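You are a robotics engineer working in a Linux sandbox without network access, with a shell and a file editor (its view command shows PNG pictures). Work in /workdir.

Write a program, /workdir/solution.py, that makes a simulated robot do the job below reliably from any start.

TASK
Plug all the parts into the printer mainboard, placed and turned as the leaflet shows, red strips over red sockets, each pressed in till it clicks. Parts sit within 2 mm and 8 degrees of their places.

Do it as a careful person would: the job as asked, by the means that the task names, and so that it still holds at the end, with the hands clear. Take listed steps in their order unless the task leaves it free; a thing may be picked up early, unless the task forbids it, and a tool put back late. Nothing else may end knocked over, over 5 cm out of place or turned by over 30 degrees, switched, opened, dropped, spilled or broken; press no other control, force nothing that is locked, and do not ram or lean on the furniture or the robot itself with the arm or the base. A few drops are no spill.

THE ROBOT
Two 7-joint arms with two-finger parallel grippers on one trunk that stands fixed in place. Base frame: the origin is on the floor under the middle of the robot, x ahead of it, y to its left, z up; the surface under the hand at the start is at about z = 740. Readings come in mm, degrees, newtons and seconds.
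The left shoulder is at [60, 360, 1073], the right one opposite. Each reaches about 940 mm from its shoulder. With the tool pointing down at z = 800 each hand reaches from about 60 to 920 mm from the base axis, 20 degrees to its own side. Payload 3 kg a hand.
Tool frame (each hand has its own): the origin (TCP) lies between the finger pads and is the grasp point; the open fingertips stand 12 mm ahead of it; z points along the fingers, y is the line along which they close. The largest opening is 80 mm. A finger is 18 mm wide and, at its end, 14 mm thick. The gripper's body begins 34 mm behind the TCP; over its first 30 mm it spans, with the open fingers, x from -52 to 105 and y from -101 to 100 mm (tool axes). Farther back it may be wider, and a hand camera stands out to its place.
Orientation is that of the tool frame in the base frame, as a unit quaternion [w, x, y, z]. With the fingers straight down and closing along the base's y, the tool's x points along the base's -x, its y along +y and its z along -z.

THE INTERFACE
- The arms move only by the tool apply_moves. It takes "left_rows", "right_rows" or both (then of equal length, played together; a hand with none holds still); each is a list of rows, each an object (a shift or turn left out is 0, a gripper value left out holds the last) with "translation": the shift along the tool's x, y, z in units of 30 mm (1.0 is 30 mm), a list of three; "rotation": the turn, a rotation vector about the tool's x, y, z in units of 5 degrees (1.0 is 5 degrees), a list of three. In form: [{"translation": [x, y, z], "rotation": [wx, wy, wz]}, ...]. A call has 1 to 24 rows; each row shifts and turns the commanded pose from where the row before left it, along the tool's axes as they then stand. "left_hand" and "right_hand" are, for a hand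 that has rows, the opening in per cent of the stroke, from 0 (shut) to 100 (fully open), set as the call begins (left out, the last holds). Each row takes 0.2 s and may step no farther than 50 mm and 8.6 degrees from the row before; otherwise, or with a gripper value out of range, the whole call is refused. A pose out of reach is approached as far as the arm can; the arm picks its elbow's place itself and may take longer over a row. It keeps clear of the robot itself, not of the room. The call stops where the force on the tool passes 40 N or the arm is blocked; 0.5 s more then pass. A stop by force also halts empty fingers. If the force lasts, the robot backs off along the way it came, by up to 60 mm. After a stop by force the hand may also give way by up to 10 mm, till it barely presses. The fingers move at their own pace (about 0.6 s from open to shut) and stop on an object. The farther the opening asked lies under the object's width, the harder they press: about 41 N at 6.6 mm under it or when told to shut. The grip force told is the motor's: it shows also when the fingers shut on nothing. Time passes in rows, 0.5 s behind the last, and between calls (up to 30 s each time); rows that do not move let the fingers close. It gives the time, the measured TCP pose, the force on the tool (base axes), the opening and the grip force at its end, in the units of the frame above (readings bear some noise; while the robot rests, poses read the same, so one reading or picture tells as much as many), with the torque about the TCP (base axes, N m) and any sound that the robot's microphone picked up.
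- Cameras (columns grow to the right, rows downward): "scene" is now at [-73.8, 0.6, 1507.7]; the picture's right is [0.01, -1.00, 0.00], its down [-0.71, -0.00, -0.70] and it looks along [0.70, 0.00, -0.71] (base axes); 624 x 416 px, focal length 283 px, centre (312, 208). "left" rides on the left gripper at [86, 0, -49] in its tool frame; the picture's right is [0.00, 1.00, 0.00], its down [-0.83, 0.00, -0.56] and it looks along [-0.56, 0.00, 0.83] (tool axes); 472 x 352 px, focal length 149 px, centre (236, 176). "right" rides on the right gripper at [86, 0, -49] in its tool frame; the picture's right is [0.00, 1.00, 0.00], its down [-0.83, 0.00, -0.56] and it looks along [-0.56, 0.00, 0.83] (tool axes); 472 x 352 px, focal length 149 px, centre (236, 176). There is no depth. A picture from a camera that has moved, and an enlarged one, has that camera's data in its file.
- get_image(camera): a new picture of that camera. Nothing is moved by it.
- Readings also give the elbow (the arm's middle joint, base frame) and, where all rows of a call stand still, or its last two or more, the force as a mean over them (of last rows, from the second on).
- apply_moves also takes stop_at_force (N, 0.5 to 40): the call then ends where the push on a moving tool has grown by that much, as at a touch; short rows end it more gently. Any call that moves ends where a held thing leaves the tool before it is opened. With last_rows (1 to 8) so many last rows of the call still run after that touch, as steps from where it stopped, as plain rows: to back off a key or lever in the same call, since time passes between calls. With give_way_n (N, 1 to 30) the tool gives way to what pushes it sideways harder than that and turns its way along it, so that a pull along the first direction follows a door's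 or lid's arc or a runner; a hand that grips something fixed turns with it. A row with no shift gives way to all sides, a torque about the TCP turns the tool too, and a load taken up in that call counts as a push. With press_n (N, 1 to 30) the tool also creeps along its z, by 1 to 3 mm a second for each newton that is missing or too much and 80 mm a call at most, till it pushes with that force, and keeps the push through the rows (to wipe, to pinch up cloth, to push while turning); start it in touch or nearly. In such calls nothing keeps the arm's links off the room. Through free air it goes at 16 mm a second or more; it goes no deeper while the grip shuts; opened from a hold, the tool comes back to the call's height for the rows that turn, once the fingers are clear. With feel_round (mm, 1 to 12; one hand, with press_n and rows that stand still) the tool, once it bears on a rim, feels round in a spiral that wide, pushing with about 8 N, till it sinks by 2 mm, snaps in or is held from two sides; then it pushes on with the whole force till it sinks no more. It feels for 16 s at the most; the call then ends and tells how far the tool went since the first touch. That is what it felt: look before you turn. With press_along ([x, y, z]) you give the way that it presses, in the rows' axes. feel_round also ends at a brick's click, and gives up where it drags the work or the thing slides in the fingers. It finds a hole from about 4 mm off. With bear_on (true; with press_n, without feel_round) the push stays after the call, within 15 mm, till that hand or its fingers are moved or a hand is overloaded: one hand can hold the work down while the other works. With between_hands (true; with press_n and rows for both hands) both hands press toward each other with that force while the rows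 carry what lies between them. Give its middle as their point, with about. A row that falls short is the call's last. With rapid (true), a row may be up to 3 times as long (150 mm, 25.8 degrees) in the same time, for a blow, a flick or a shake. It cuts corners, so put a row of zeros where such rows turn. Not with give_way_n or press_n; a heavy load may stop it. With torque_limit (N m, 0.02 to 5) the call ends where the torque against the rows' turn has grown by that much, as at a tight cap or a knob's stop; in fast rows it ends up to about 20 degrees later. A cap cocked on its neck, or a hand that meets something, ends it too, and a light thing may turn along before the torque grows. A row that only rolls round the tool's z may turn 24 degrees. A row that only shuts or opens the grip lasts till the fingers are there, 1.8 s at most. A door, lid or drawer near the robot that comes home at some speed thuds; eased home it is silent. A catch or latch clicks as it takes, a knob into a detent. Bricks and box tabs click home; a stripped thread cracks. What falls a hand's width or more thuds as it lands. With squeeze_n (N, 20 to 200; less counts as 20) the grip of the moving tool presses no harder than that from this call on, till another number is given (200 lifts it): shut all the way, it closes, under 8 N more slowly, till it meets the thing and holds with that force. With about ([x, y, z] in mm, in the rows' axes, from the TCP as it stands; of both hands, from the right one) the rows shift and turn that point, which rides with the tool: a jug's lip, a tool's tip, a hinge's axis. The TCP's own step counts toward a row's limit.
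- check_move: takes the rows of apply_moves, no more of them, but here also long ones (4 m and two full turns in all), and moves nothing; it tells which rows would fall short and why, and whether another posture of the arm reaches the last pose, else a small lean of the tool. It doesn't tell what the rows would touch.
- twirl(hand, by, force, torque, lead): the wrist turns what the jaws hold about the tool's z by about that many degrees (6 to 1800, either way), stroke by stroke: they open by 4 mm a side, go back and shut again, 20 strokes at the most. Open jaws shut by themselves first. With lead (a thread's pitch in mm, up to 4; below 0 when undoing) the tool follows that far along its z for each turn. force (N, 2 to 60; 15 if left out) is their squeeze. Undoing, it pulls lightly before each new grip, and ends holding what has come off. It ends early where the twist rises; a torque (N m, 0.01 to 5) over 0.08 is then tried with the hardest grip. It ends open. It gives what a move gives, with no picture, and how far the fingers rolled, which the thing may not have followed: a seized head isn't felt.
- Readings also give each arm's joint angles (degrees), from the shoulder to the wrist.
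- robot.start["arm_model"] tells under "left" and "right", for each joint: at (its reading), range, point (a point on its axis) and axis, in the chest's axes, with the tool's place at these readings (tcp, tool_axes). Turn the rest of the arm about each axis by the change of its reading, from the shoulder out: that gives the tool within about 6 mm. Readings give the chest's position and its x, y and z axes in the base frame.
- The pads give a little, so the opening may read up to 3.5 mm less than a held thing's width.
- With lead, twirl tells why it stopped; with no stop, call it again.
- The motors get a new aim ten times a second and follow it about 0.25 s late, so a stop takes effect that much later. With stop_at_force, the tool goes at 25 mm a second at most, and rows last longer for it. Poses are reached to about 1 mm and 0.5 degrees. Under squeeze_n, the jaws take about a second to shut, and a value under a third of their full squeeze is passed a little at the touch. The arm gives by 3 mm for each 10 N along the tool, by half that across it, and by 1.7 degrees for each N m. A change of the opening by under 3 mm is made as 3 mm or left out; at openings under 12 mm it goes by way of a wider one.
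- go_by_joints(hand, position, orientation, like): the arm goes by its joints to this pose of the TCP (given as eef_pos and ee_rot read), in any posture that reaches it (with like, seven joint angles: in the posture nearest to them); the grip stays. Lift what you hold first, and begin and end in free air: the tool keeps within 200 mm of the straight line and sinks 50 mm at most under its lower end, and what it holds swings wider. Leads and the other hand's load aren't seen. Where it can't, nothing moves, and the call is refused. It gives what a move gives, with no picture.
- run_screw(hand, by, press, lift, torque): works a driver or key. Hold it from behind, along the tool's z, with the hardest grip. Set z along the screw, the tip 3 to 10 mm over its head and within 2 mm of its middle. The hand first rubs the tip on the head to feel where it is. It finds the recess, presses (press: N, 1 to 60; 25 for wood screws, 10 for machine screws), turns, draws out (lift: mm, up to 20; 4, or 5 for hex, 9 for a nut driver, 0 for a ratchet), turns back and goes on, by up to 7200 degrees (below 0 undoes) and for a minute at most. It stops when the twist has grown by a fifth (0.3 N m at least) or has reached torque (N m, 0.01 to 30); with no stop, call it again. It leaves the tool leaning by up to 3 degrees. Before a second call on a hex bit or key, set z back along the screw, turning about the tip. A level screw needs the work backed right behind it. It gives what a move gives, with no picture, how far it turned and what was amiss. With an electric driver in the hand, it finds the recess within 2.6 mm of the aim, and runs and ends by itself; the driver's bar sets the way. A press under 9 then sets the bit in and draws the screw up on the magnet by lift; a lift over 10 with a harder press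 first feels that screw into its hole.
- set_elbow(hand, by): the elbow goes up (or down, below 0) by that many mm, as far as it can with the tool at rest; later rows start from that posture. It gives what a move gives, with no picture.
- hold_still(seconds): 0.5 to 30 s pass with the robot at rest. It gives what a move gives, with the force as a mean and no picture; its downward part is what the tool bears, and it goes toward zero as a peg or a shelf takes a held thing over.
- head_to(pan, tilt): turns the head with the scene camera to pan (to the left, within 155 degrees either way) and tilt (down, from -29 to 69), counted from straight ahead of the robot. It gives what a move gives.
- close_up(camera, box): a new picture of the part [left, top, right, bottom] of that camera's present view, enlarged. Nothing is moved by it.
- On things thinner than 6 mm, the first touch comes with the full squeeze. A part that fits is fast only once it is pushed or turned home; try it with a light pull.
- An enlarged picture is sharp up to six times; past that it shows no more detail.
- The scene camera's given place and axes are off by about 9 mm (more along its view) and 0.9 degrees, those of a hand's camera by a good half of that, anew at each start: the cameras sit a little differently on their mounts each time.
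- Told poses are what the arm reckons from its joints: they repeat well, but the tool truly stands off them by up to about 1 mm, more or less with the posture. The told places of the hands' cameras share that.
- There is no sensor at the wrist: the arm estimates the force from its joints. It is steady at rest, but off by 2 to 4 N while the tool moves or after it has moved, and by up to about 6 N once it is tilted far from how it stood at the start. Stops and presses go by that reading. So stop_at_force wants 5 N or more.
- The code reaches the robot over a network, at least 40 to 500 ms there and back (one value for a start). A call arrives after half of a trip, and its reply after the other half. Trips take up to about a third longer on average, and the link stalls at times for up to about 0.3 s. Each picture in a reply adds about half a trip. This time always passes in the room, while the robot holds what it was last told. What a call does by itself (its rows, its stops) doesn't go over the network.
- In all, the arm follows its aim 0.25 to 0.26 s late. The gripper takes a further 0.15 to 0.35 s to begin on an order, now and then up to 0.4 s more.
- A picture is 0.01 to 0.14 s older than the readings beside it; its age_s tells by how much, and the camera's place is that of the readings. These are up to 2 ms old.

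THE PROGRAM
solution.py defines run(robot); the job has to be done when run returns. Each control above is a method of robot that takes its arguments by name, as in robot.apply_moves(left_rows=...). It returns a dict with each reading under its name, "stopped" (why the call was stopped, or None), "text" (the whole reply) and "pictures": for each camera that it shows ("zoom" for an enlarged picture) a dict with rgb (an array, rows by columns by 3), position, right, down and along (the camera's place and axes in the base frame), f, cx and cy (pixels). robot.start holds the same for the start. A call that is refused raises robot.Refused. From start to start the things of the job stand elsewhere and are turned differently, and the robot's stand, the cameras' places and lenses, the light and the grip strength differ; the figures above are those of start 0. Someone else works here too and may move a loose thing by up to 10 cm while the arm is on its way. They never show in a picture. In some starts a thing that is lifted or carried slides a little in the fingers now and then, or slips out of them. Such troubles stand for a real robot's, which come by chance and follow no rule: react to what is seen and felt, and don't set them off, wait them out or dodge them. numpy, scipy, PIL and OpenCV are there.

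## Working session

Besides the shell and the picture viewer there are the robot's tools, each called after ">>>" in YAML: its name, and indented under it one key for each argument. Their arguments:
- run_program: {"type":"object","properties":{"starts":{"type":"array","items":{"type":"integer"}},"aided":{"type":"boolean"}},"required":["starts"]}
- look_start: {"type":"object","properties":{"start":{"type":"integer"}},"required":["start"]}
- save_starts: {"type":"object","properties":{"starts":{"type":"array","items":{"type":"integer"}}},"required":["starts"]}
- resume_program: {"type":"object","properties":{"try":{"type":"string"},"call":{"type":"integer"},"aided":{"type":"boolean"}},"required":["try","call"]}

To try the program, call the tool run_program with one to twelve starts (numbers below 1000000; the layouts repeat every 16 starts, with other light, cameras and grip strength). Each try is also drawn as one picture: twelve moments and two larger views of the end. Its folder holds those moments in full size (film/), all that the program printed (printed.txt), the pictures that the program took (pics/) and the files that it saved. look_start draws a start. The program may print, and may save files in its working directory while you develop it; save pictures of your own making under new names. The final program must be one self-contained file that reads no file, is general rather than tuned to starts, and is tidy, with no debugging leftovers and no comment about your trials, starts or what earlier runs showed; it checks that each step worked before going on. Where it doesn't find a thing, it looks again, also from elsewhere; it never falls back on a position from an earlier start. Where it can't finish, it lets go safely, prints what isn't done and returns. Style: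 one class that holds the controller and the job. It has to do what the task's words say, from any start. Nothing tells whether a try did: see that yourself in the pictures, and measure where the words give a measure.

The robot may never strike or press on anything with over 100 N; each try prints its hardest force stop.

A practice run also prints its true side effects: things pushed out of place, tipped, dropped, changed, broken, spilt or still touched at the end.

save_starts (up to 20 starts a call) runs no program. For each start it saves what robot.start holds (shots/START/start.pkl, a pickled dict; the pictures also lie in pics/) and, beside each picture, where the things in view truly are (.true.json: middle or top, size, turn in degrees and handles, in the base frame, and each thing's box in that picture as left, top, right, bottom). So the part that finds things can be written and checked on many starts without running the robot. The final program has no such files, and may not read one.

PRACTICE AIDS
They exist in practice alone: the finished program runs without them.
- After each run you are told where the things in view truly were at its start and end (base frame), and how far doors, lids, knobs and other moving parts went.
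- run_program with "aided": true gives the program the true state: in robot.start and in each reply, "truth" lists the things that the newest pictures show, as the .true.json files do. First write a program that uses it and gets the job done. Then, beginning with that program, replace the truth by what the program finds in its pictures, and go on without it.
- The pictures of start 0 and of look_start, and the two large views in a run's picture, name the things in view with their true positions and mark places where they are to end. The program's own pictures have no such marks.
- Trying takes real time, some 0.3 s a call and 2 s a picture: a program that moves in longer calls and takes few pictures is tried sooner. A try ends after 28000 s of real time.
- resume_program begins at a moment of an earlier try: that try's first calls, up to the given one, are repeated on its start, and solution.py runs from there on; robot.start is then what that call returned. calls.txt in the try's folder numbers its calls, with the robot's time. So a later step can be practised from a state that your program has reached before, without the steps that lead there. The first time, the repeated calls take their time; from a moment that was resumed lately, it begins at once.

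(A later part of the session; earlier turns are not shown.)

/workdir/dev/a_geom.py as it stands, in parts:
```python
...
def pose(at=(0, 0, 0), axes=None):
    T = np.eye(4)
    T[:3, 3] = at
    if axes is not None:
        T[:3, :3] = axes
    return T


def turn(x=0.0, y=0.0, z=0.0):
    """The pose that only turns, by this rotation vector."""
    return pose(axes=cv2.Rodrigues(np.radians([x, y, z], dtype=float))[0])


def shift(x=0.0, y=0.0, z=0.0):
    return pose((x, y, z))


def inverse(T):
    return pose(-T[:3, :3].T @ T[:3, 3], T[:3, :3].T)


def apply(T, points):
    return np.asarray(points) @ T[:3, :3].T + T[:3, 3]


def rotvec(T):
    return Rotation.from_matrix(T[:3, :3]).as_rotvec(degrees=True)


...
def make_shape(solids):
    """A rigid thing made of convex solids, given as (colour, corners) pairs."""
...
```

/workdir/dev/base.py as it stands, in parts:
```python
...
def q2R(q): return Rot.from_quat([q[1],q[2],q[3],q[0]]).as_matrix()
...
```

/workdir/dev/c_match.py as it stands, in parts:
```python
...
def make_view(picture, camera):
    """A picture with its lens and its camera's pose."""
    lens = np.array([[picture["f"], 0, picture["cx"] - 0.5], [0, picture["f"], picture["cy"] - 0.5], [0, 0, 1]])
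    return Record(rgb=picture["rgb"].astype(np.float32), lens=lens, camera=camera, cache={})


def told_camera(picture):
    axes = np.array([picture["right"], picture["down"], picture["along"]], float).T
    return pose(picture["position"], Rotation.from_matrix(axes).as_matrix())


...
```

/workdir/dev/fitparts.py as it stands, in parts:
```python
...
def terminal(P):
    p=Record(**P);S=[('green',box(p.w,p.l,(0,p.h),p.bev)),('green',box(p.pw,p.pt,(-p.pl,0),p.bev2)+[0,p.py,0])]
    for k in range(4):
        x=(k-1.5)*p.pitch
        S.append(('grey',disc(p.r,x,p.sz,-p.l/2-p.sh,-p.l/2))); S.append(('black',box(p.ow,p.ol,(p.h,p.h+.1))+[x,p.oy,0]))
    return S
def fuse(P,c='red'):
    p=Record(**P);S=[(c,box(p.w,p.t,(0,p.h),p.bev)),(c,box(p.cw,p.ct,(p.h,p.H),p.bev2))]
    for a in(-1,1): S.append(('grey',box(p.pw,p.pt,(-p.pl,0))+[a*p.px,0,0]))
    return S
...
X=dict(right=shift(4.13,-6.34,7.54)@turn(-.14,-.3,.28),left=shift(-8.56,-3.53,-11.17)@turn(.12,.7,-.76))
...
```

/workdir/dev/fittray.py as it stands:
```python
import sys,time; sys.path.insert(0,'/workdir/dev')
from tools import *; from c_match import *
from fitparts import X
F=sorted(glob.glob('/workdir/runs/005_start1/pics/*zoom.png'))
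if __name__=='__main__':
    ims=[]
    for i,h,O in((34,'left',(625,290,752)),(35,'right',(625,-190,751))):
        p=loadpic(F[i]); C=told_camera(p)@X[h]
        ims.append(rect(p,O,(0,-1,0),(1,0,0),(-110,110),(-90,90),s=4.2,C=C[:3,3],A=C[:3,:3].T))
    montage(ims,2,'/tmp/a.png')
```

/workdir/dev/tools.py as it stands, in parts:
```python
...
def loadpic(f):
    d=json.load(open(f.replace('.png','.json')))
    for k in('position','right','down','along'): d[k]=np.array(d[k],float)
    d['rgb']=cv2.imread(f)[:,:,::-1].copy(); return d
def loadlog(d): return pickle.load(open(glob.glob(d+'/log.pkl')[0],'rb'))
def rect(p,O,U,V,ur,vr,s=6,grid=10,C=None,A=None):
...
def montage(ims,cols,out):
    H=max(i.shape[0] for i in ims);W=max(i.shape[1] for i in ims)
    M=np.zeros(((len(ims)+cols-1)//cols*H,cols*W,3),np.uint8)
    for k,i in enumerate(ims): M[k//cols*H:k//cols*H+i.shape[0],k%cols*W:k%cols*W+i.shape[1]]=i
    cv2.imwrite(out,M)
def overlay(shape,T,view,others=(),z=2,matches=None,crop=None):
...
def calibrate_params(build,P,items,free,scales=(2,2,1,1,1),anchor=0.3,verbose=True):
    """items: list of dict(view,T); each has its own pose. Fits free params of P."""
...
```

View /tmp/a.png

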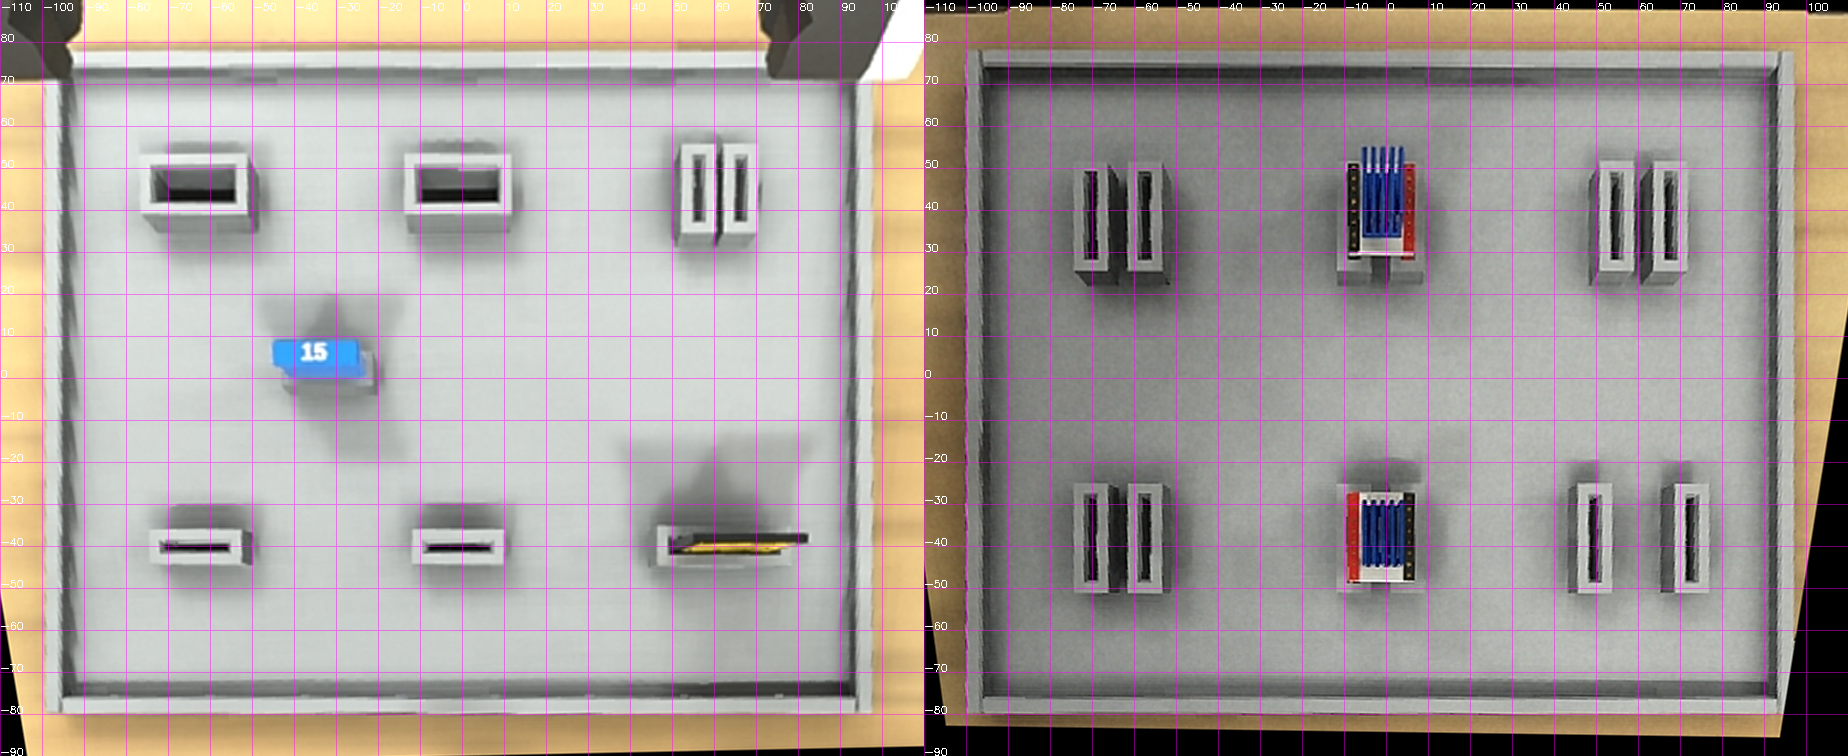

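```bash
cd /workdir && cat >> dev/fittray.py <<'E'
def tray(p,holders):
    S=[]
    for s in(-1,1):
        S.append(('grey',box(p.wall,p.W,(0,p.H))+[s*(p.L-p.wall)/2,0,0])); S.append(('grey',box(p.L-2*p.wall,p.wall,(0,p.H))+[0,s*(p.W-p.wall)/2,0]))
    for x,y,w,l,h,sw,sl in holders:
        S.append(('grey h',box(w,l,(p.z0,h))+[x,y,0])); S.append(('black',box(sw,sl,(h,h+.01))+[x,y,0]))
    return S
def dtray(P):
    p=Record(**P); H=[]
    for x in(-62,0,62):
        for y in(-38,38):
            r=11.43 if (x,y)==(62,-38) else 6.35
            H+=[(x+s*r,y,p.w,p.l,p.h,p.sw,p.sl) for s in(-1,1)]
    return tray(p,H)
def ftray(P):
    p=Record(**P)
    H=[(x,p.ty,p.tw,p.tl,p.th,20,8.8) for x in(-62,0)]+[(62+s*5,p.ry,p.rw,p.rl,p.rh,2.8,16) for s in(-1,1)]
    H+=[(x,y,p.fw,p.fl,p.fh,16.4,2.8) for x,y in((-62,p.fy),(0,p.fy),(p.bx,p.by))]+[(62,p.fy,p.cw,p.cl,p.ch,25.8,3.9)]
    return tray(p,H)
if __name__=='__main__':
    from fitparts import *
    base=dict(wall=4,W=160,L=200,H=10,z0=4); ims=[]
    V=lambda h,I:[make_view(p,told_camera(p)@X[h]) for p in (loadpic(F[i]) for i in I)]
    for b,P,h,I,O in((dtray,dict(base,w=8,l=26,h=12,sw=2.8,sl=20.5),'right',(35,6,7,8,9),(625,-190,740)),
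        (ftray,dict(base,ty=45,tw=25.5,tl=14,th=14,ry=45,rw=8,rl=21.5,rh=12,fw=22,fl=8.4,fh=12.5,fy=-40,bx=-31,by=3,cw=31,cl=9.4,ch=16),'left',(34,27,28,29,30,31,32,33),(625,290,740))):
        vs=V(h,I); T=shift(*O)@shift(-1,1,0)@turn(z=-90)
        T,s=fit(make_shape(b(P)),T,vs[:1],(3,3,2,2,1),prior=(T,[9,9,.3,.1,.1,3])); print(T[:3,3],s)
        items=[dict(views=vs,T=T)]
        P=calibrate_params(b,P,items,list(P),(3,3,2,2,2,1,1,1),verbose=False); print(items[0]['T'][:3,3])
        ims+=[overlay(make_shape(b(P)),items[0]['T'],v) for v in vs[:3:2]]
    montage(ims,2,'/tmp/a.png')
E
python3 dev/fittray.py
```

```text
[ 624.76 -188.58  739.69] 0.5418187967279643
{'wall': 3.73, 'W': 159.9, 'L': 199.83, 'H': 8.74, 'z0': 4.11, 'w': 8.08, 'l': 25.74, 'h': 12.69, 'sw': 2.96, 'sl': 21.08}
[ 624.78 -188.61  739.71]
[621.2  291.27 740.05] 0.20661204148888856
{'wall': 3.65, 'W': 159.14, 'L': 200.7, 'H': 6.46, 'z0': 2.84, 'ty': 45.71, 'tw': 24.94, 'tl': 14.08, 'th': 13.21, 'ry': 45.55, 'rw': 8.39, 'rl': 21.29, 'rh': 11.69, 'fw': 21.84, 'fl': 8.97, 'fh': 11.67, 'fy': -43.61, 'bx': -30.93, 'by': 2.07, 'cw': 30.73, 'cl': 9.01, 'ch': 12.77}
[624.08 291.03 741.79]
```

View /tmp/a.png

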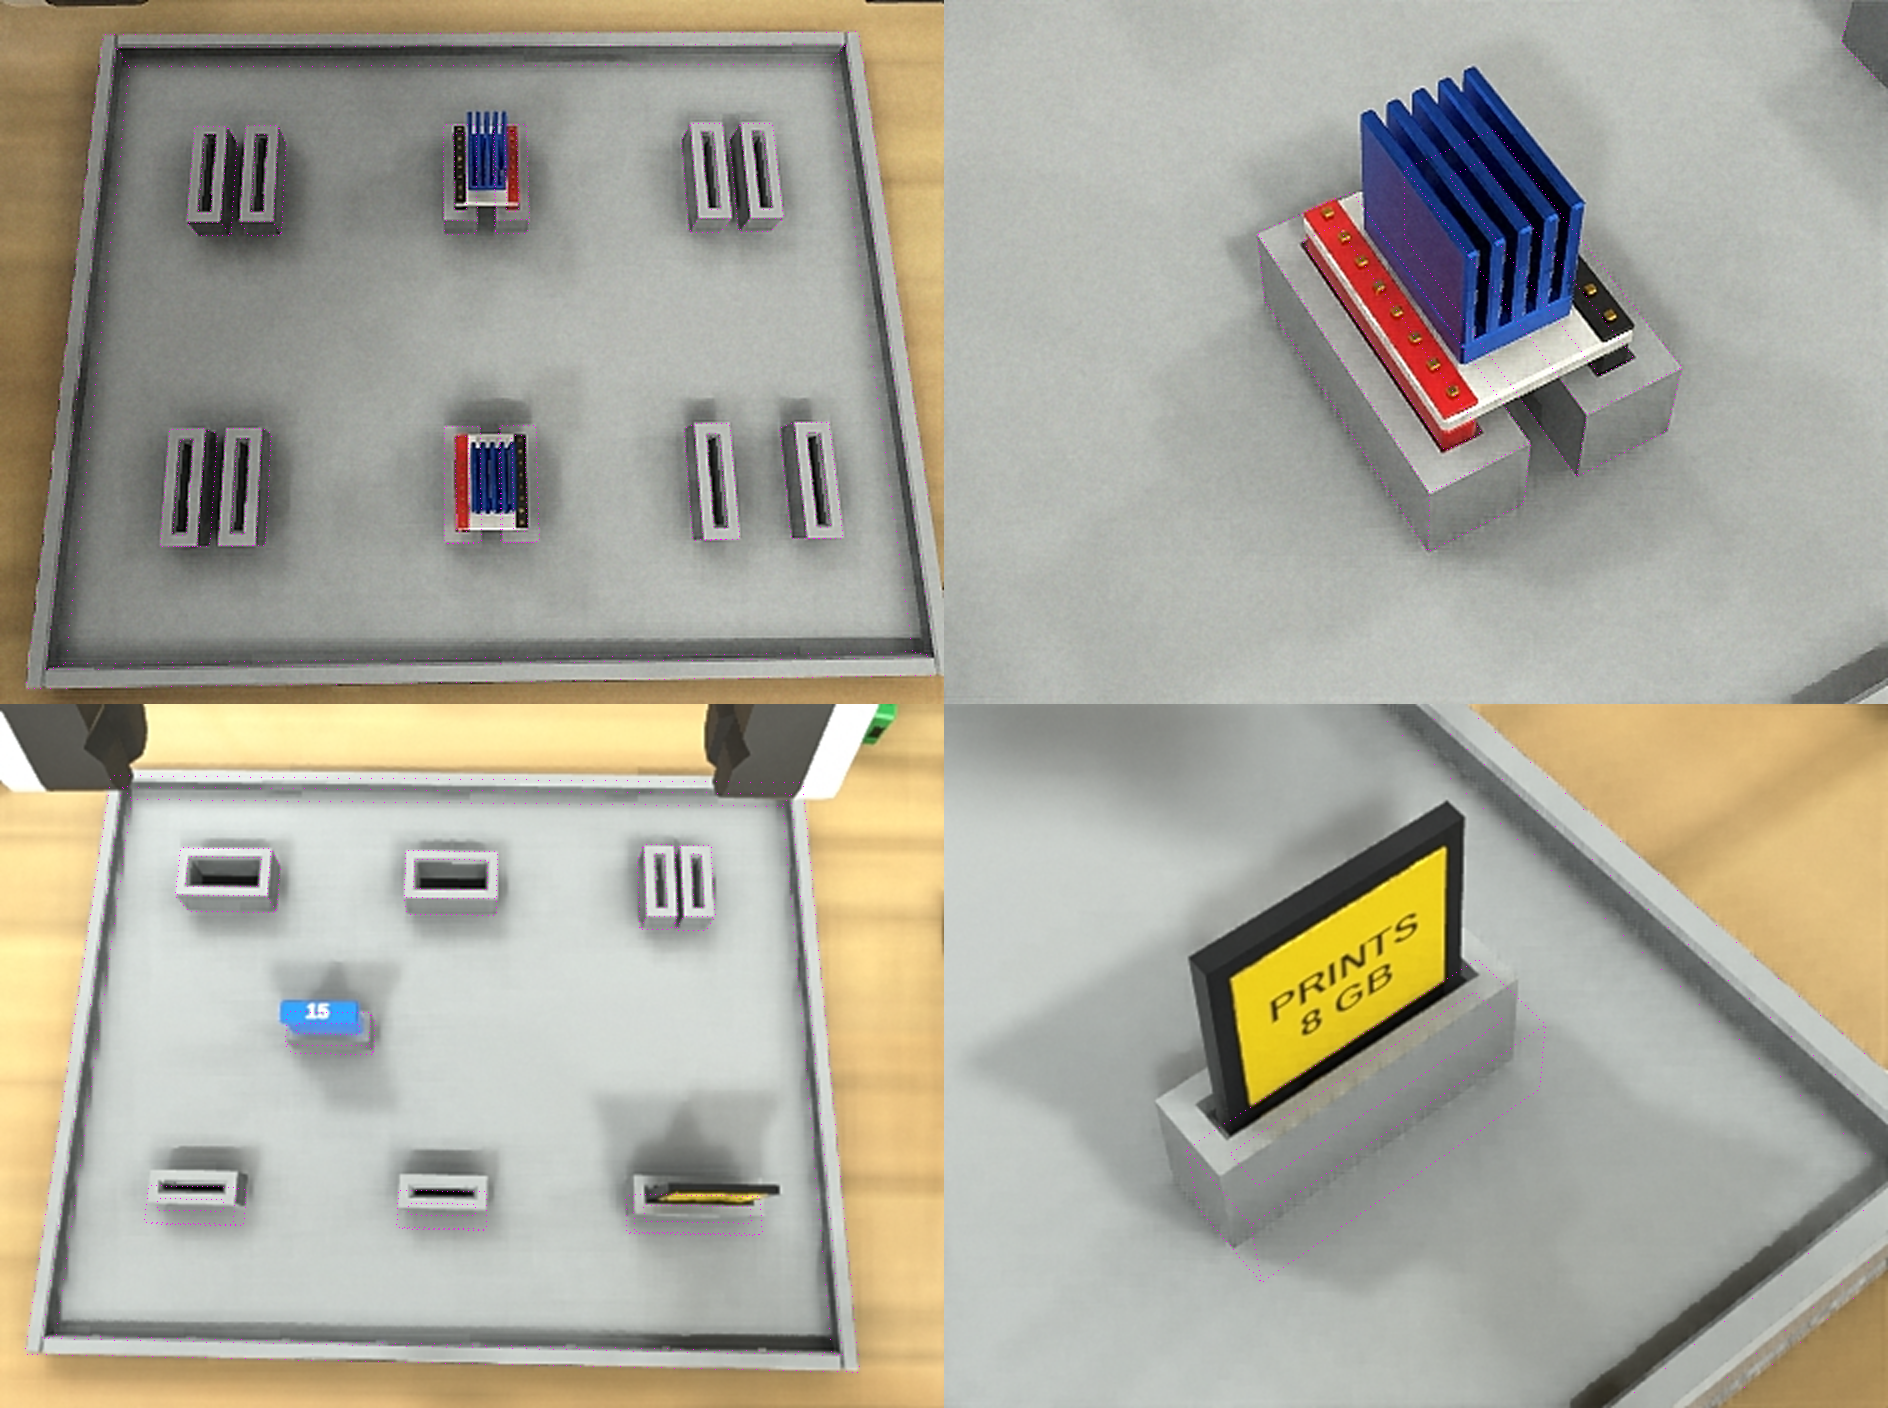

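```bash
cd /workdir && cat > dev/fitrest.py <<'E'
import sys; sys.path.insert(0,'/workdir/dev')
from fittray import *; from fitparts import *
V=lambda h,I:[make_view(p,told_camera(p)@X[h]) for p in (loadpic(F[i]) for i in I)]
P=dict(wall=3.8,W=160,L=200,H=9,z0=4,ty=45,tw=25.2,tl=14,th=14.4,ry=45,rw=8.1,rl=21.3,rh=12.4,fw=21.9,fl=8.2,fh=12.9,fy=-40,bx=-31,by=2,cw=30.8,cl=9.1,ch=16)
vs=V('left',(34,27,28,29,30,31,32,33)); T=shift(624.7,291.1,739.8)@turn(z=-90)
items=[dict(views=vs,T=T)]
P=calibrate_params(ftray,P,items,list(P),(2,2,2,1,1,1),verbose=False); T=items[0]['T']; print(T[:3,3])
ims=[overlay(make_shape(ftray(P)),T,vs[2],crop=300)]
def card(P):
    p=Record(**P); return [('black',box(p.w,p.t,(-11,p.h))),('yellow',box(p.lw,(-p.t/2-.05,-p.t/2),(p.l0,p.l1)))]
tr=[(make_shape(ftray(P)),T)]
C=dict(w=24,t=2.1,h=21,lw=20,l0=3,l1=19); it=[dict(views=vs[1:5],T=T@shift(62,-40,15),others=tr)]
it[0]['T'],s=fit(make_shape(card(C)),it[0]['T'],vs[1:5],(4,4,3,2),tr); print(s)
C=calibrate_params(card,C,it,['w','t','lw','l0','l1'],(4,3,2,2,1,1,1),verbose=False); print((inverse(T)@it[0]['T'])[:3,3],rotvec(inverse(T)@it[0]['T']))
ims+=[overlay(make_shape(card(C)),it[0]['T'],vs[i],tr,crop=300) for i in (2,4)]
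R=pickle.load(open('/tmp/parts.pkl','rb'))
S=make_shape(fuse(R['fuse'][0],'blue')); Tf,s=fit(S,T@shift(-31,2,12.5),vs[5:],(4,3,2,2,1,1),tr); print('fuse',s,(inverse(T)@Tf)[:3,3],rotvec(inverse(T)@Tf))
ims+=[overlay(S,Tf,vs[5],tr,crop=300)]
Pt,items=R['terminal']; Pt=dict(Pt,sz=10.8,sh=.6,r=1.8,py=0,oy=0)
for i in items: i['T']=i['T']@turn(z=180)
Pt=calibrate_params(terminal,Pt,items,[k for k in Pt if k!='pitch'],(3,2,2,2,1,1,1,1),verbose=False); R['terminal']=Pt,items
ims+=[overlay(make_shape(terminal(Pt)),items[i]['T'],items[i]['views'][0],crop=300) for i in (0,2)]
montage(ims,3,'/tmp/a.png'); pickle.dump(R,open('/tmp/parts2.pkl','wb'))
# scale check: depth offsets of per-view fits against the joint position
for n,(Q,items) in R.items():
    groups=[items[:6],items[6:]] if n=='driver' else [items]
    for g in groups:
        A=[];b=[];Tm=g[0]['T']; c=np.array([0,0,5.])
        for i in g:
            e=i['views'][0].camera[:3,3]; p=apply(i['T'],c); A.append(np.c_[np.eye(3),-(p-e)[:,None]]); b.append(p)
        x,res=np.linalg.lstsq(np.vstack(A),np.concatenate(b),rcond=None)[:2]; print(n,len(g),'scale',round(1+x[3],4),'rms',np.sqrt(res/len(g)))
E
python3 dev/fitrest.py
```

```text
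{'wall': 3.82, 'W': 160.49, 'L': 200.63, 'H': 7.24, 'z0': 3.26, 'ty': 44.81, 'tw': 25.0, 'tl': 14.06, 'th': 13.64, 'ry': 44.88, 'rw': 8.42, 'rl': 21.19, 'rh': 11.73, 'fw': 21.83, 'fl': 8.0, 'fh': 12.18, 'fy': -40.09, 'bx': -30.98, 'by': 1.66, 'cw': 31.39, 'cl': 8.92, 'ch': 14.93}
[624.96 290.98 741.27]
0.7904980996023788
{'w': 24.07, 't': 2.15, 'lw': 20.19, 'l0': 1.5, 'l1': 19.1}
[ 62.33 -40.14  14.26] [ 0.27 -0.04 -0.04]
fuse 0.523096377005897 [-31.27   1.64  12.14] [-1.16  1.09  0.53]
{'w': 20.5, 'l': 13.19, 'h': 16.56, 'bev': 0.81, 'pw': 18.08, 'pt': 7.06, 'pl': 7.57, 'bev2': 0.58, 'py': 0.01, 'r': 1.68, 'sz': 10.5, 'sh': 0.74, 'ow': 3.21, 'ol': 4.83, 'oy': 0.13}
driver 6 scale 1.0026 rms [0.2]
driver 4 scale 1.0019 rms [0.2]
wireless 4 scale 1.0037 rms [0.18]
relay 5 scale 1.0028 rms [0.21]
terminal 5 scale 0.9961 rms [0.22]
fuse 3 scale 1.0212 rms [0.09]
```

View /tmp/a.png

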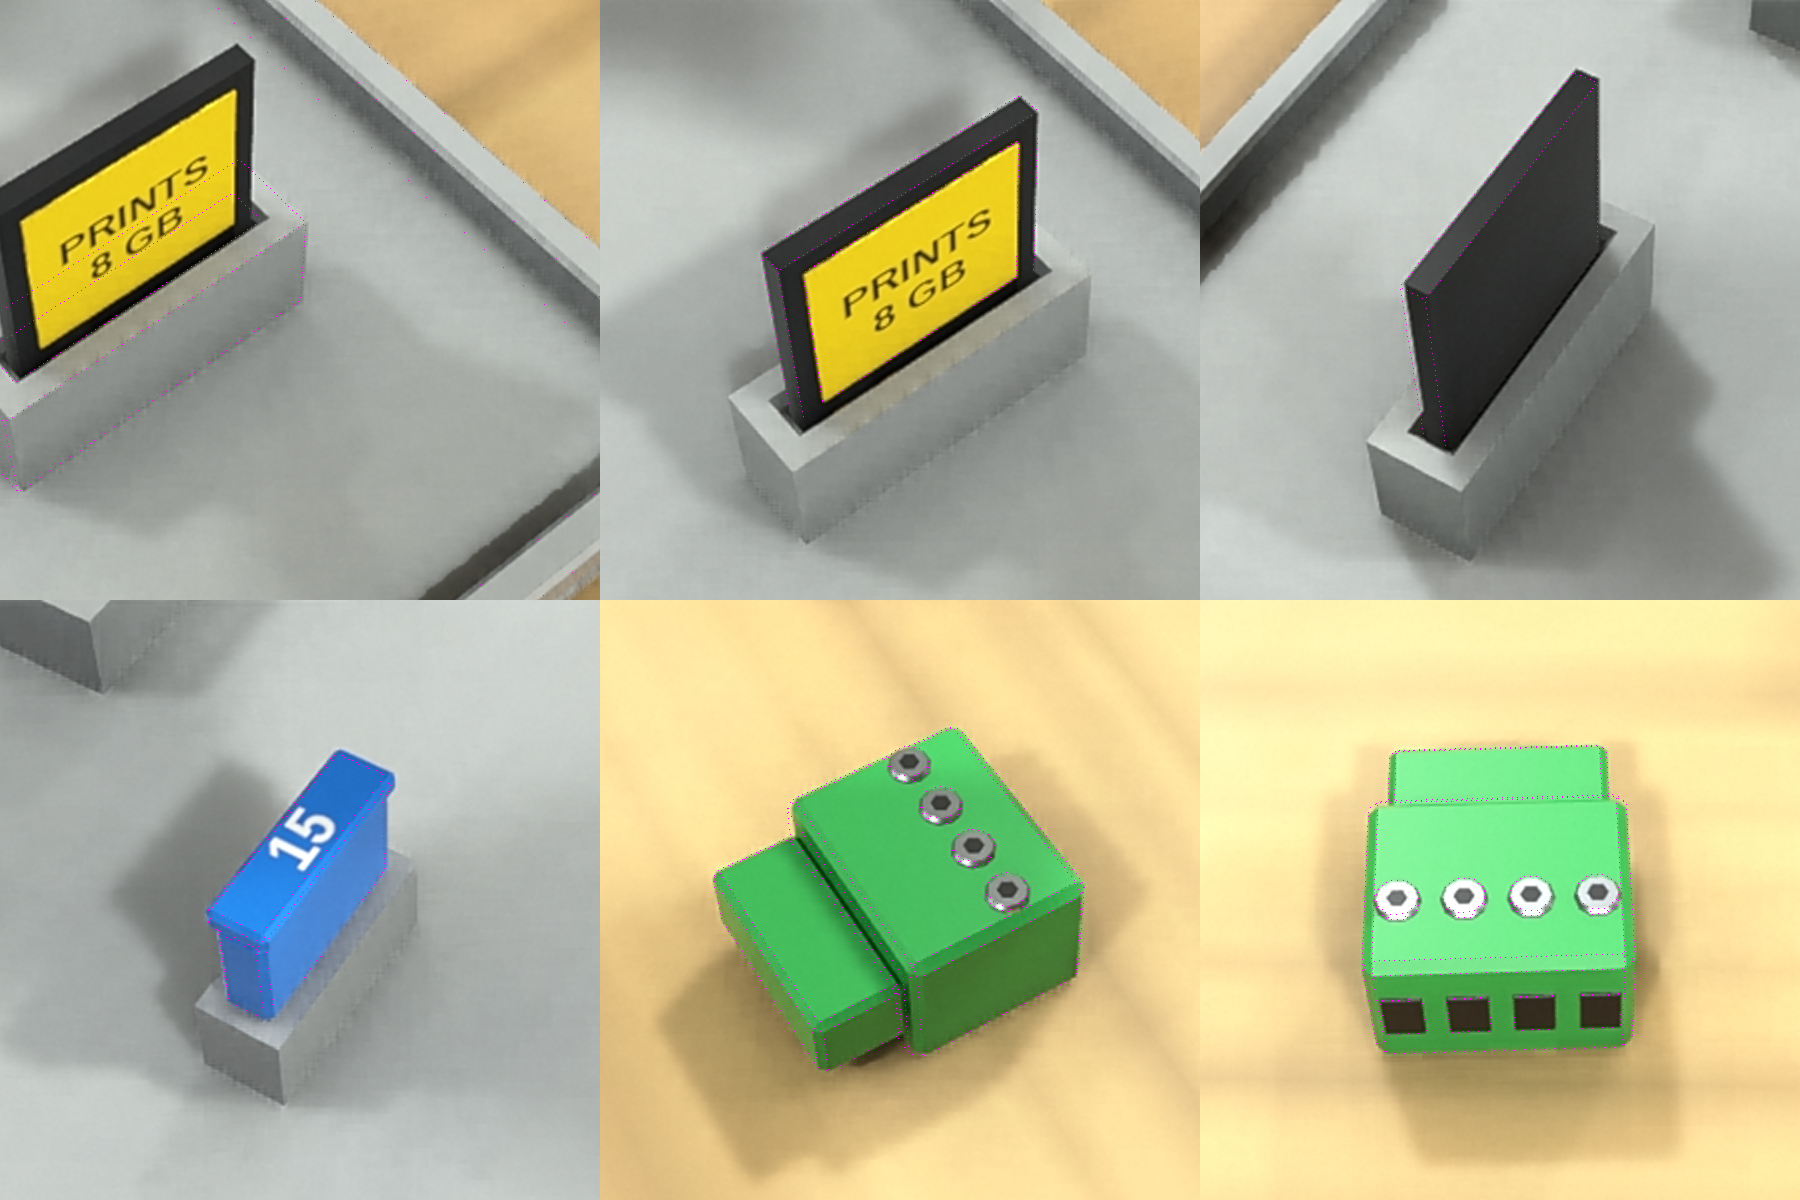

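```bash
cd /workdir
python3 - <<'E'
import sys; sys.path.insert(0,'dev')
from tools import *
L=loadlog('runs/008_start1'); s=L[0][2]
print(s.keys()); print(s['arm_model']['left']); print(s['arm_model'].keys())
for n,a,o in L:
    if n=='apply_moves':
        h='left' if 'left_rows' in a else 'right'
        if len(a[h+'_rows'])>4: print(h,np.round(o[h+'_eef_pos']),np.round(o[h+'_ee_rot'],2),np.round(o[h+'_joint angles']),o[h+'_elbow'])
print(o['text'])
E
cat runs/007_start1/printed.txt | cut -c1-400 | head -40
```

```text
dict_keys(['stopped', 'text', 'time', 'left_eef_pos', 'left_ee_rot', 'left_wrist_force', 'left_wrist_torque', 'left_grip_width', 'left_grasp_force', 'left_joint angles', 'left_elbow', 'right_eef_pos', 'right_ee_rot', 'right_wrist_force', 'right_wrist_torque', 'right_grip_width', 'right_grasp_force', 'right_joint angles', 'right_elbow', 'chest position', 'chest axes', 'head pan, tilt', 'pictures', 'arm_model'])
{'at': [4.82, 7.05, 4.35, 108.35, -0.58, 64.62, 9.43], 'range': [[-164.0, 164.0], [-99.0, 99.0], [-164.0, 164.0], [6.0, 174.0], [-164.0, 164.0], [-33.0, 179.0], [-209.0, 119.0]], 'point': [[60.0, 360.0, 0.0], [60.0, 360.0, 0.0], [98.7, 356.7, 313.6], [179.5, 343.6, 303.5], [556.8, 282.1, 213.5], [556.8, 282.1, 213.5], [643.6, 267.8, 106.5]], 'axis': [[0.0, 0.0, -1.0], [0.084, 0.9965, 0.0], [-0.1224, 0.0103, -0.9924], [0.1588, 0.9873, -0.0093], [-0.8914, 0.1474, 0.4286], [0.1631, 0.9866, -0.0001], [0.0, 0.0001, 1.0]], 'slides': [False, False, False, False, False, False, False], 'tcp': [643.6, 267.7, 6.5], 'tool_axes': [[-1.0, -0.0007, 0.0], [-0.0007, 1.0, -0.0001], [0.0, -0.0001, -1.0]]}
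dict_keys(['left', 'right'])
right [600. -50. 850.] [ 0.  0.  1. -0.] [ 23.  30.   7. 111.  -6.  39.  34.] [267.9, -261.0, 1303.9]
left [ 500.  450. 1000.] [ 0.  0.  1. -0.] [ -5. -11.  -6. 143.  -2.  48. -10.] [77.0, 371.0, 1399.0]
right [ 420. -100.  900.] [0. 0. 1. 0.] [ 24.   0.  12. 148.   0.  32.  36.] [127.2, -312.0, 1389.0]
right [580.  50. 858.] [-0.  0.  1. -0.] [ 29.  36.  10. 101.  -8.  45.  43.] [270.8, -225.0, 1283.0]
right [599.  70. 858.] [-0.    0.68  0.74  0.  ] [ 47.  40. -10.  94.   9.  47. 119.] [250.2, -176.0, 1264.0]
right [598.  50. 860.] [-0.08  0.38  0.92  0.03] [33. 38.  2. 95. 11. 50. 73.] [274.9, -214.0, 1271.1]
right [617.  50. 858.] [-0.17 -0.    0.98  0.  ] [27. 51. 10. 72.  3. 74. 33.] [318.0, -214.9, 1210.2]
right [535.  51. 851.] [0.17 0.   0.98 0.  ] [ 50.  28. -10. 120. -26.  19.  66.] [212.1, -198.0, 1312.0]
right [598.  49. 861.] [-0.08 -0.38  0.92 -0.04] [ 27.  43.  13.  86. -12.  62.  -1.] [295.0, -219.1, 1251.0]
right [598.  30. 858.] [ 0.   -0.68  0.74 -0.  ] [ 17.  37.  21. 100. -18.  46. -38.] [292.9, -257.1, 1277.0]
right [ 502. -449. 1000.] [-0. -0.  1.  0.] [-12. -11.   1. 142.   0.  49. -12.] [80.1, -363.0, 1399.1]
left [420. 101. 900.] [ 0. -0.  1.  0.] [ 14.  -0.  21. 148.   0.  32.  36.] [126.8, 312.0, 1388.9]
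left [598.  71. 858.] [-0.    0.68  0.74  0.  ] [ -0.  32.  30. 113. -23.  42. -42.] [287.9, 319.9, 1304.0]
left [598.  51. 860.] [-0.08  0.38  0.92  0.03] [ 11.  35.  21. 102. -18.  56.  -3.] [292.0, 282.9, 1289.0]
left [618.  50. 859.] [-0.18  0.    0.98  0.  ] [13. 42. 17. 88. -2. 69. 28.] [318.0, 274.9, 1255.0]
left [536.  51. 850.] [ 0.18  0.    0.98 -0.  ] [ 37.  21.  -6. 132. -40.  12.  70.] [217.1, 251.9, 1337.9]
left [599.  49. 861.] [-0.08 -0.38  0.92 -0.03] [ 17.  31.  12. 109.   5.  44.  70.] [275.9, 276.0, 1303.0]
left [598.  29. 858.] [ 0.   -0.68  0.74 -0.  ] [ 32.  30.  -1. 109.   1.  40. 116.] [256.0, 236.9, 1304.0]
left [ 499.  451. 1002.] [-0.  0.  1.  0.] [  3. -12. -14. 142.  -4.  49.  -9.] [74.2, 380.0, 1399.0]
time: 134.5
left_eef_pos: [499.4, 450.8, 1002.1]
left_ee_rot: [-0.003, 0.002, 1.0, 0.0]
left_wrist_force: [-1.1, -1.0, 2.1]
left_wrist_torque: [-0.06, -0.18, -0.02]
left_grip_width: 79.8
left_grasp_force: 0.1
left_joint angles: [2.8, -11.9, -14.4, 142.5, -3.9, 49.4, -8.9]
left_elbow: [74.2, 380.0, 1399.0]
right_eef_pos: [502.4, -449.5, 999.4]
right_ee_rot: [0.0, -0.003, 1.0, 0.001]
right_wrist_force: [2.6, 1.9, -1.1]
right_wrist_torque: [-0.16, 0.25, 0.07]
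right_grip_width: 79.8
right_grasp_force: 0.0
right_joint angles: [-12.1, -11.0, 0.6, 142.4, 0.3, 48.6, -12.0]
right_elbow: [81.1, -362.9, 1399.0]
left joints allow a turn about the tool's z of: [240.0, -130.0]
chest position: [0.1, 0.1, 1072.9]
chest axes: [[1.0, 0.0001, -0.0001], [-0.0001, 1.0, 0.0001], [0.0001, -0.0001, 1.0]]
head pan, tilt: [9.4, 49.0]
left err [-0.8 -0.5 -0.9] [0.11 0.   0.23] 2.0 []
[0.         0.99995949 0.00268957]
right err [-0.1  -0.53  0.09] [ 0.21 -0.25 -0.22] 5.3 []
[12.1, -7.3, -6.2, 142.4, 67.7, 62.2, -128.0]
z (352, 472, 3) 472.5 234.7 148.9 None
z (352, 472, 3) 894.5 287.0 287.2 None
left err [-0.6  0.  -0.3] [-0.24  0.08 -0.49] 9.3 []
z (352, 472, 3) 472.5 263.2 148.6 None
z (352, 472, 3) 894.5 355.0 286.6 None
z (352, 472, 3) 278.7 237.9 38.1 None
left err [ 0.6  0.4 -0.1] [ 0.4  -0.24  0.4 ] 12.1 []
19.9
z (352, 472, 3) 894.6 287.9 287.0 None
z (352, 472, 3) 695.7 231.3 -164.9 None
left err [ 0.3 -0.4  0.6] [-0.46  0.   -0.46] 17.6 []
right err [ 0.2 -0.4  0.1] [-0.46  0.    0.  ] 21.0 []
left err [-0.9   0.44 -1.26] [ 0.39  0.04 -0.11] 24.5 []
right err [0.3  0.55 0.35] [ 0.33 -0.17  0.19] 27.8 []
outer [36.0, 14.3, -2.3, 131.2, 82.3, 36.6, -126.9] [10.8, -0.9, 12.7, 138.7, 68.2, 44.8, -119.1]
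every row is in reach
right err [ 0.    0.06 -0.46] [0.23 0.   0.  ] 30.7 []
time: 30.7
left_eef_pos: [499.2, 5.7, 905.0]
left_ee_rot: [0.268, 0.654, 0.654, -0.268]
left_wrist_force: [0.1, -2.1, 1.4]
left_wrist_torque: [0.01, 0.0, 0.11]
left_grip_width: 19.9
left_grasp_force: 0.1
left_joint angles: [36.0, 14.3, -2.3, 131.2, 82.3, 36.6, -126.9]
left_elbow: [189.9, 270.1, 1359.0]
right_eef_pos: [500.0, -15.5, 915.1]
right_ee_rot: [0.272, -0.653, 0.653, 0.272]
right_wrist_force: [-0.6, 0.9, -1.0]
right_wrist_torque: [0.06, -0.08, -0.18]
right_grip_width: 19.7
right_grasp_force: 0.0
right_joint angles: [15.6, 12.9, 17.3, 132.5, 78.2, 34.3, -125.9]
right_elbow: [195.1, -297.2, 1362.8]
right joints allow a turn about the tool's z of: [240.0, -80.0]
chest position: [0.0, 0.2, 1072.9]
```

```bash
cd /workdir && python3 - <<'E'
import sys; sys.path.insert(0,'dev')
from tools import *; from c_match import *; from base import q2R
M=pose((86,0,-49),np.array([[0,1,0],[-.82708,0,-.56209],[-.56209,0,.82708]]).T)
L=loadlog('runs/008_start1'); k=0
for n,a,o in L:
    if 'left_eef_pos' in o: last=o; ln=n
    if n=='close_up':
        k+=1
        if k%2: continue
        h=a['camera']; p=o['pictures']['zoom']; C=told_camera(p); t=C@inverse(M)
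        print(h,ln,t[:3,:3].T@(C[:3,3]-last[h+'_eef_pos']),rotvec(inverse(t)@pose(axes=q2R(last[h+'_ee_rot']))),p['position'],p.get('age_s'))
print(p.keys(),p['right'],o['text'])
E
```

```text
right apply_moves [ 86.5    1.31 -48.19] [-0.02 -0.    0.02] [333.5 -98.8 948.2] 0.045
right apply_moves [ 86.51   1.31 -48.19] [-0.02 -0.01  0.02] [333.5 -98.8 948.2] 0.023
right hold_still [ 87.02  -0.05 -48.5 ] [0.09 0.04 0.07] [590.6 157.3 906.8] 0.041
right hold_still [ 87.02  -0.04 -48.5 ] [0.09 0.04 0.08] [590.6 157.3 906.8] 0.029
right hold_still [ 87.02  -0.05 -48.5 ] [0.09 0.04 0.07] [590.6 157.3 906.8] 0.047
right hold_still [ 86.26   0.85 -48.36] [-0.02  0.03 -0.06] [552.6  50.8 933.1] 0.05
right hold_still [ 86.32   0.85 -48.23] [-0.02  0.03 -0.05] [552.5  50.8 933. ] 0.045
right hold_still [ 86.22   0.75 -48.26] [-0.02  0.03 -0.06] [552.6  50.7 933. ] 0.02
right hold_still [ 85.27   0.91 -48.06] [ 0.01 -0.03 -0.03] [543.9  -3.9 923.4] 0.018
right hold_still [ 84.91   0.59 -48.1 ] [-0.01 -0.01 -0.  ] [590.2 -54.8 906.3] 0.027
right hold_still [ 84.9    0.59 -48.1 ] [-0.02 -0.01 -0.01] [590.2 -54.8 906.3] 0.049
left apply_moves [ 86.16   0.54 -49.47] [-0.03  0.05 -0.07] [332.5 100.3 949.2] 0.042
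left apply_moves [ 86.26   0.55 -49.37] [-0.04  0.04 -0.06] [332.5 100.4 949.2] 0.034
left hold_still [ 86.3    0.79 -49.59] [-0.05  0.01 -0.03] [492.6  51.  907.3] 0.019
left hold_still [ 86.56  -0.12 -49.57] [-0.04  0.02  0.07] [590.8 156.4 907.6] 0.02
left hold_still [ 86.56  -0.12 -49.57] [-0.04  0.02  0.07] [590.8 156.4 907.6] 0.049
left hold_still [ 86.75   0.59 -49.56] [ 0.01  0.07 -0.09] [544.1 106.2 923.9] 0.048
left hold_still [ 86.36   0.72 -49.31] [ 0.02 -0.01 -0.03] [554.3  50.5 935.2] 0.037
left hold_still [ 86.36   0.72 -49.31] [ 0.02 -0.01 -0.03] [554.3  50.5 935.2] 0.019
left hold_still [ 86.     0.5  -49.68] [-0.05  0.06  0.01] [437.6  51.  867.4] 0.028
left hold_still [ 85.28   0.25 -49.71] [-0.02 -0.05 -0.04] [589.9 -55.7 907.5] 0.042
left hold_still [ 85.28   0.25 -49.61] [-0.01 -0.05 -0.03] [589.9 -55.7 907.4] 0.04
left hold_still [ 85.28   0.25 -49.61] [-0.01 -0.05 -0.03] [589.9 -55.7 907.4] 0.038
dict_keys(['position', 'right', 'down', 'along', 'f', 'cx', 'cy', 'age_s', 'rgb']) [-1.    0.09 -0.01] time: 134.5
left_eef_pos: [499.4, 450.8, 1002.1]
left_ee_rot: [-0.003, 0.002, 1.0, 0.0]
left_wrist_force: [-1.1, -1.0, 2.1]
left_wrist_torque: [-0.06, -0.18, -0.02]
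left_grip_width: 79.8
left_grasp_force: 0.1
left_joint angles: [2.8, -11.9, -14.4, 142.5, -3.9, 49.4, -8.9]
left_elbow: [74.2, 380.0, 1399.0]
right_eef_pos: [502.4, -449.5, 999.4]
right_ee_rot: [0.0, -0.003, 1.0, 0.001]
right_wrist_force: [2.6, 1.9, -1.1]
right_wrist_torque: [-0.16, 0.25, 0.07]
right_grip_width: 79.8
right_grasp_force: 0.0
right_joint angles: [-12.1, -11.0, 0.6, 142.4, 0.3, 48.6, -12.0]
right_elbow: [81.1, -362.9, 1399.0]
left joints allow a turn about the tool's z of: [240.0, -130.0]
chest position: [0.1, 0.1, 1072.9]
chest axes: [[1.0, 0.0001, -0.0001], [-0.0001, 1.0, 0.0001], [0.0001, -0.0001, 1.0]]
head pan, tilt: [9.4, 49.0]
```

```bash
cd /workdir && python3 - <<'E'
import sys; sys.path.insert(0,'dev')
from tools import *; from c_match import *
from fitparts import X
P,items=pickle.load(open('/tmp/board2.pkl','rb'))[:2]
print({k:round(float(v),2) for k,v in P.items()})
F=sorted(glob.glob('/workdir/runs/004_start1/pics/*.png'))
for f in F:
    p=loadpic(f); print(f[-14:],round(p['f']),p['position'],p['along'])
E
```

```text
{'z0': 12.4, 'dx': 16.0, 'dp': 29.0, 'dy': 34.5, 'dr': 12.71, 'dl': 22.96, 'dw': 5.24, 'dh': 20.6, 'wx': 68.13, 'wy': -25.68, 'wr': 22.96, 'hx': -1.99, 'hy': -5.6, 'hr': 10.02, 'hl': 18.36, 'hw': 5.28, 'hh': 20.14, 'tx': -75.07, 't1': 34.37, 't2': -1.64, 'tl': 22.21, 'tw': 11.21, 'th': 22.17, 'fx': -41.04, 'fp': 34.06, 'fy': -39.79, 'fl': 20.44, 'fw': 6.79, 'fh': 21.27, 'cx': 30.02, 'cy': -43.74, 'cl': 28.24, 'cw': 6.3, 'ch': 24.35, 'mx': 30.08, 'my': -7.64, 'ms': 13.89, 'mh': 13.79, 'qx': -38.02, 'qp': 11.01, 'qy': -7.65, 'ql': 9.06, 'qw': 6.46, 'qh': 14.28, 'jy': 52.9, 'jl': 12.09, 'jw': 5.11, 'jh': 17.71, 'L': 195.65, 'W': 125.73, 'H': 13.99, 'wall': 3.85, 'ds': 2.81, 'dsl': 20.48, 'hs': 2.84, 'hsl': 15.91, 'ts': 8.82, 'tsl':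 19.86, 'fs': 2.83, 'fsl': 16.41, 'cs': 3.9, 'csl': 25.83}
s/000_left.png 149 [ 557.3  268.6 1128.8] [ 0.56  0.   -0.83]
/000_right.png 149 [ 558.3 -193.7 1110.8] [ 0.56  0.   -0.83]
/000_scene.png 241 [ -78.9   14.1 1501.8] [ 0.65  0.11 -0.76]
/005_right.png 149 [621.9  41.2 870.5] [ 0.94  0.   -0.35]
s/006_zoom.png 820 [621.9  41.1 870.5] [ 0.94  0.   -0.35]
s/007_zoom.png 821 [621.9  41.1 870.5] [ 0.94  0.   -0.35]
s/008_zoom.png 822 [622.   41.1 870.5] [ 0.94  0.   -0.35]
s/009_zoom.png 796 [621.9  41.1 870.5] [ 0.94  0.   -0.35]
s/010_zoom.png 795 [622.   41.1 870.5] [ 0.94  0.   -0.35]
s/011_zoom.png 772 [621.9  41.1 870.5] [ 0.94  0.   -0.35]
s/012_zoom.png 771 [622.   41.1 870.5] [ 0.94  0.   -0.35]
s/013_zoom.png 773 [621.9  41.1 870.5] [ 0.94  0.   -0.35]
/017_right.png 149 [591.7  51.3 924.1] [ 0.08  0.   -1.  ]
s/018_zoom.png 374 [591.6  51.3 924.2] [ 0.08  0.   -1.  ]
s/019_zoom.png 895 [591.7  51.4 924.3] [ 0.08  0.   -1.  ]
s/020_zoom.png 894 [591.7  51.4 924.4] [ 0.08  0.   -1.  ]
s/021_zoom.png 894 [591.7  51.3 924.4] [ 0.08  0.   -1.  ]
s/022_zoom.png 894 [591.7  51.3 924.4] [ 0.08  0.   -1.  ]
s/023_zoom.png 894 [591.7  51.4 924.3] [ 0.08  0.   -1.  ]
s/024_zoom.png 894 [591.7  51.4 924.3] [ 0.08  0.   -1.  ]
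s/026_zoom.png 894 [521.6  51.6 866.3] [ 0.56 -0.   -0.83]
s/027_zoom.png 894 [521.7  51.6 866.4] [ 0.56 -0.   -0.83]
s/029_zoom.png 894 [521.7  51.6 866.4] [ 0.56 -0.   -0.83]
s/030_zoom.png 733 [521.7  51.6 866.3] [ 0.56 -0.   -0.83]
s/031_zoom.png 732 [521.7  51.6 866.4] [ 0.56 -0.   -0.83]
s/032_zoom.png 732 [521.7  51.6 866.4] [ 0.56 -0.   -0.83]
```

```bash
cd /workdir && cat > dev/fitleaf.py <<'E'
import sys; sys.path.insert(0,'/workdir/dev')
from tools import *; from c_match import *
from fitparts import X
D='/workdir/runs/004_start1/pics/'
def leaf(P):
    p=Record(**P); return [('grey',apply(shift(z=p.z)@turn(x=-p.a),box(p.w,(0,p.t),(0,p.h))))]
P=dict(z=3,a=28,w=420,t=4,h=297)
V=[make_view(p,told_camera(p)@X[h]) for h,p in (('right',loadpic(D+'005_right.png')),('right',loadpic(D+'000_right.png')),('left',loadpic(D+'000_left.png')))]
T=shift(886,72,740)@turn(z=-84)@shift(y=-96.5)
items=[dict(views=V,T=T)]
P=calibrate_params(leaf,P,items,['a','w','h'],(3,2,2,1,1,1,1),anchor=.02); T=items[0]['T']; print(T[:3,3],rotvec(T))
p=loadpic(D+'005_right.png'); Q=T@shift(z=P['z'])@turn(x=-P['a'])
montage([overlay(make_shape(leaf(P)),T,V[0]),rect(p,Q[:3,3],Q[:3,0],Q[:3,2],(-220,220),(-10,310),s=2.1,grid=20,C=V[0].camera[:3,3],A=V[0].camera[:3,:3].T)],2,'/tmp/a.png')
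E
python3 dev/fitleaf.py
```

```text
scale 3 median |r| 0.156 good 94 240
scale 2 median |r| 0.212 good 147 309
scale 2 median |r| 0.201 good 148 309
scale 1 median |r| 0.290 good 233 424
scale 1 median |r| 0.268 good 234 424
scale 1 median |r| 0.231 good 240 424
scale 1 median |r| 0.211 good 235 424
{'a': 28.02, 'w': 419.65, 'h': 299.04}
[788.51  63.81 742.09] [ -1.46   1.33 -84.33]
```

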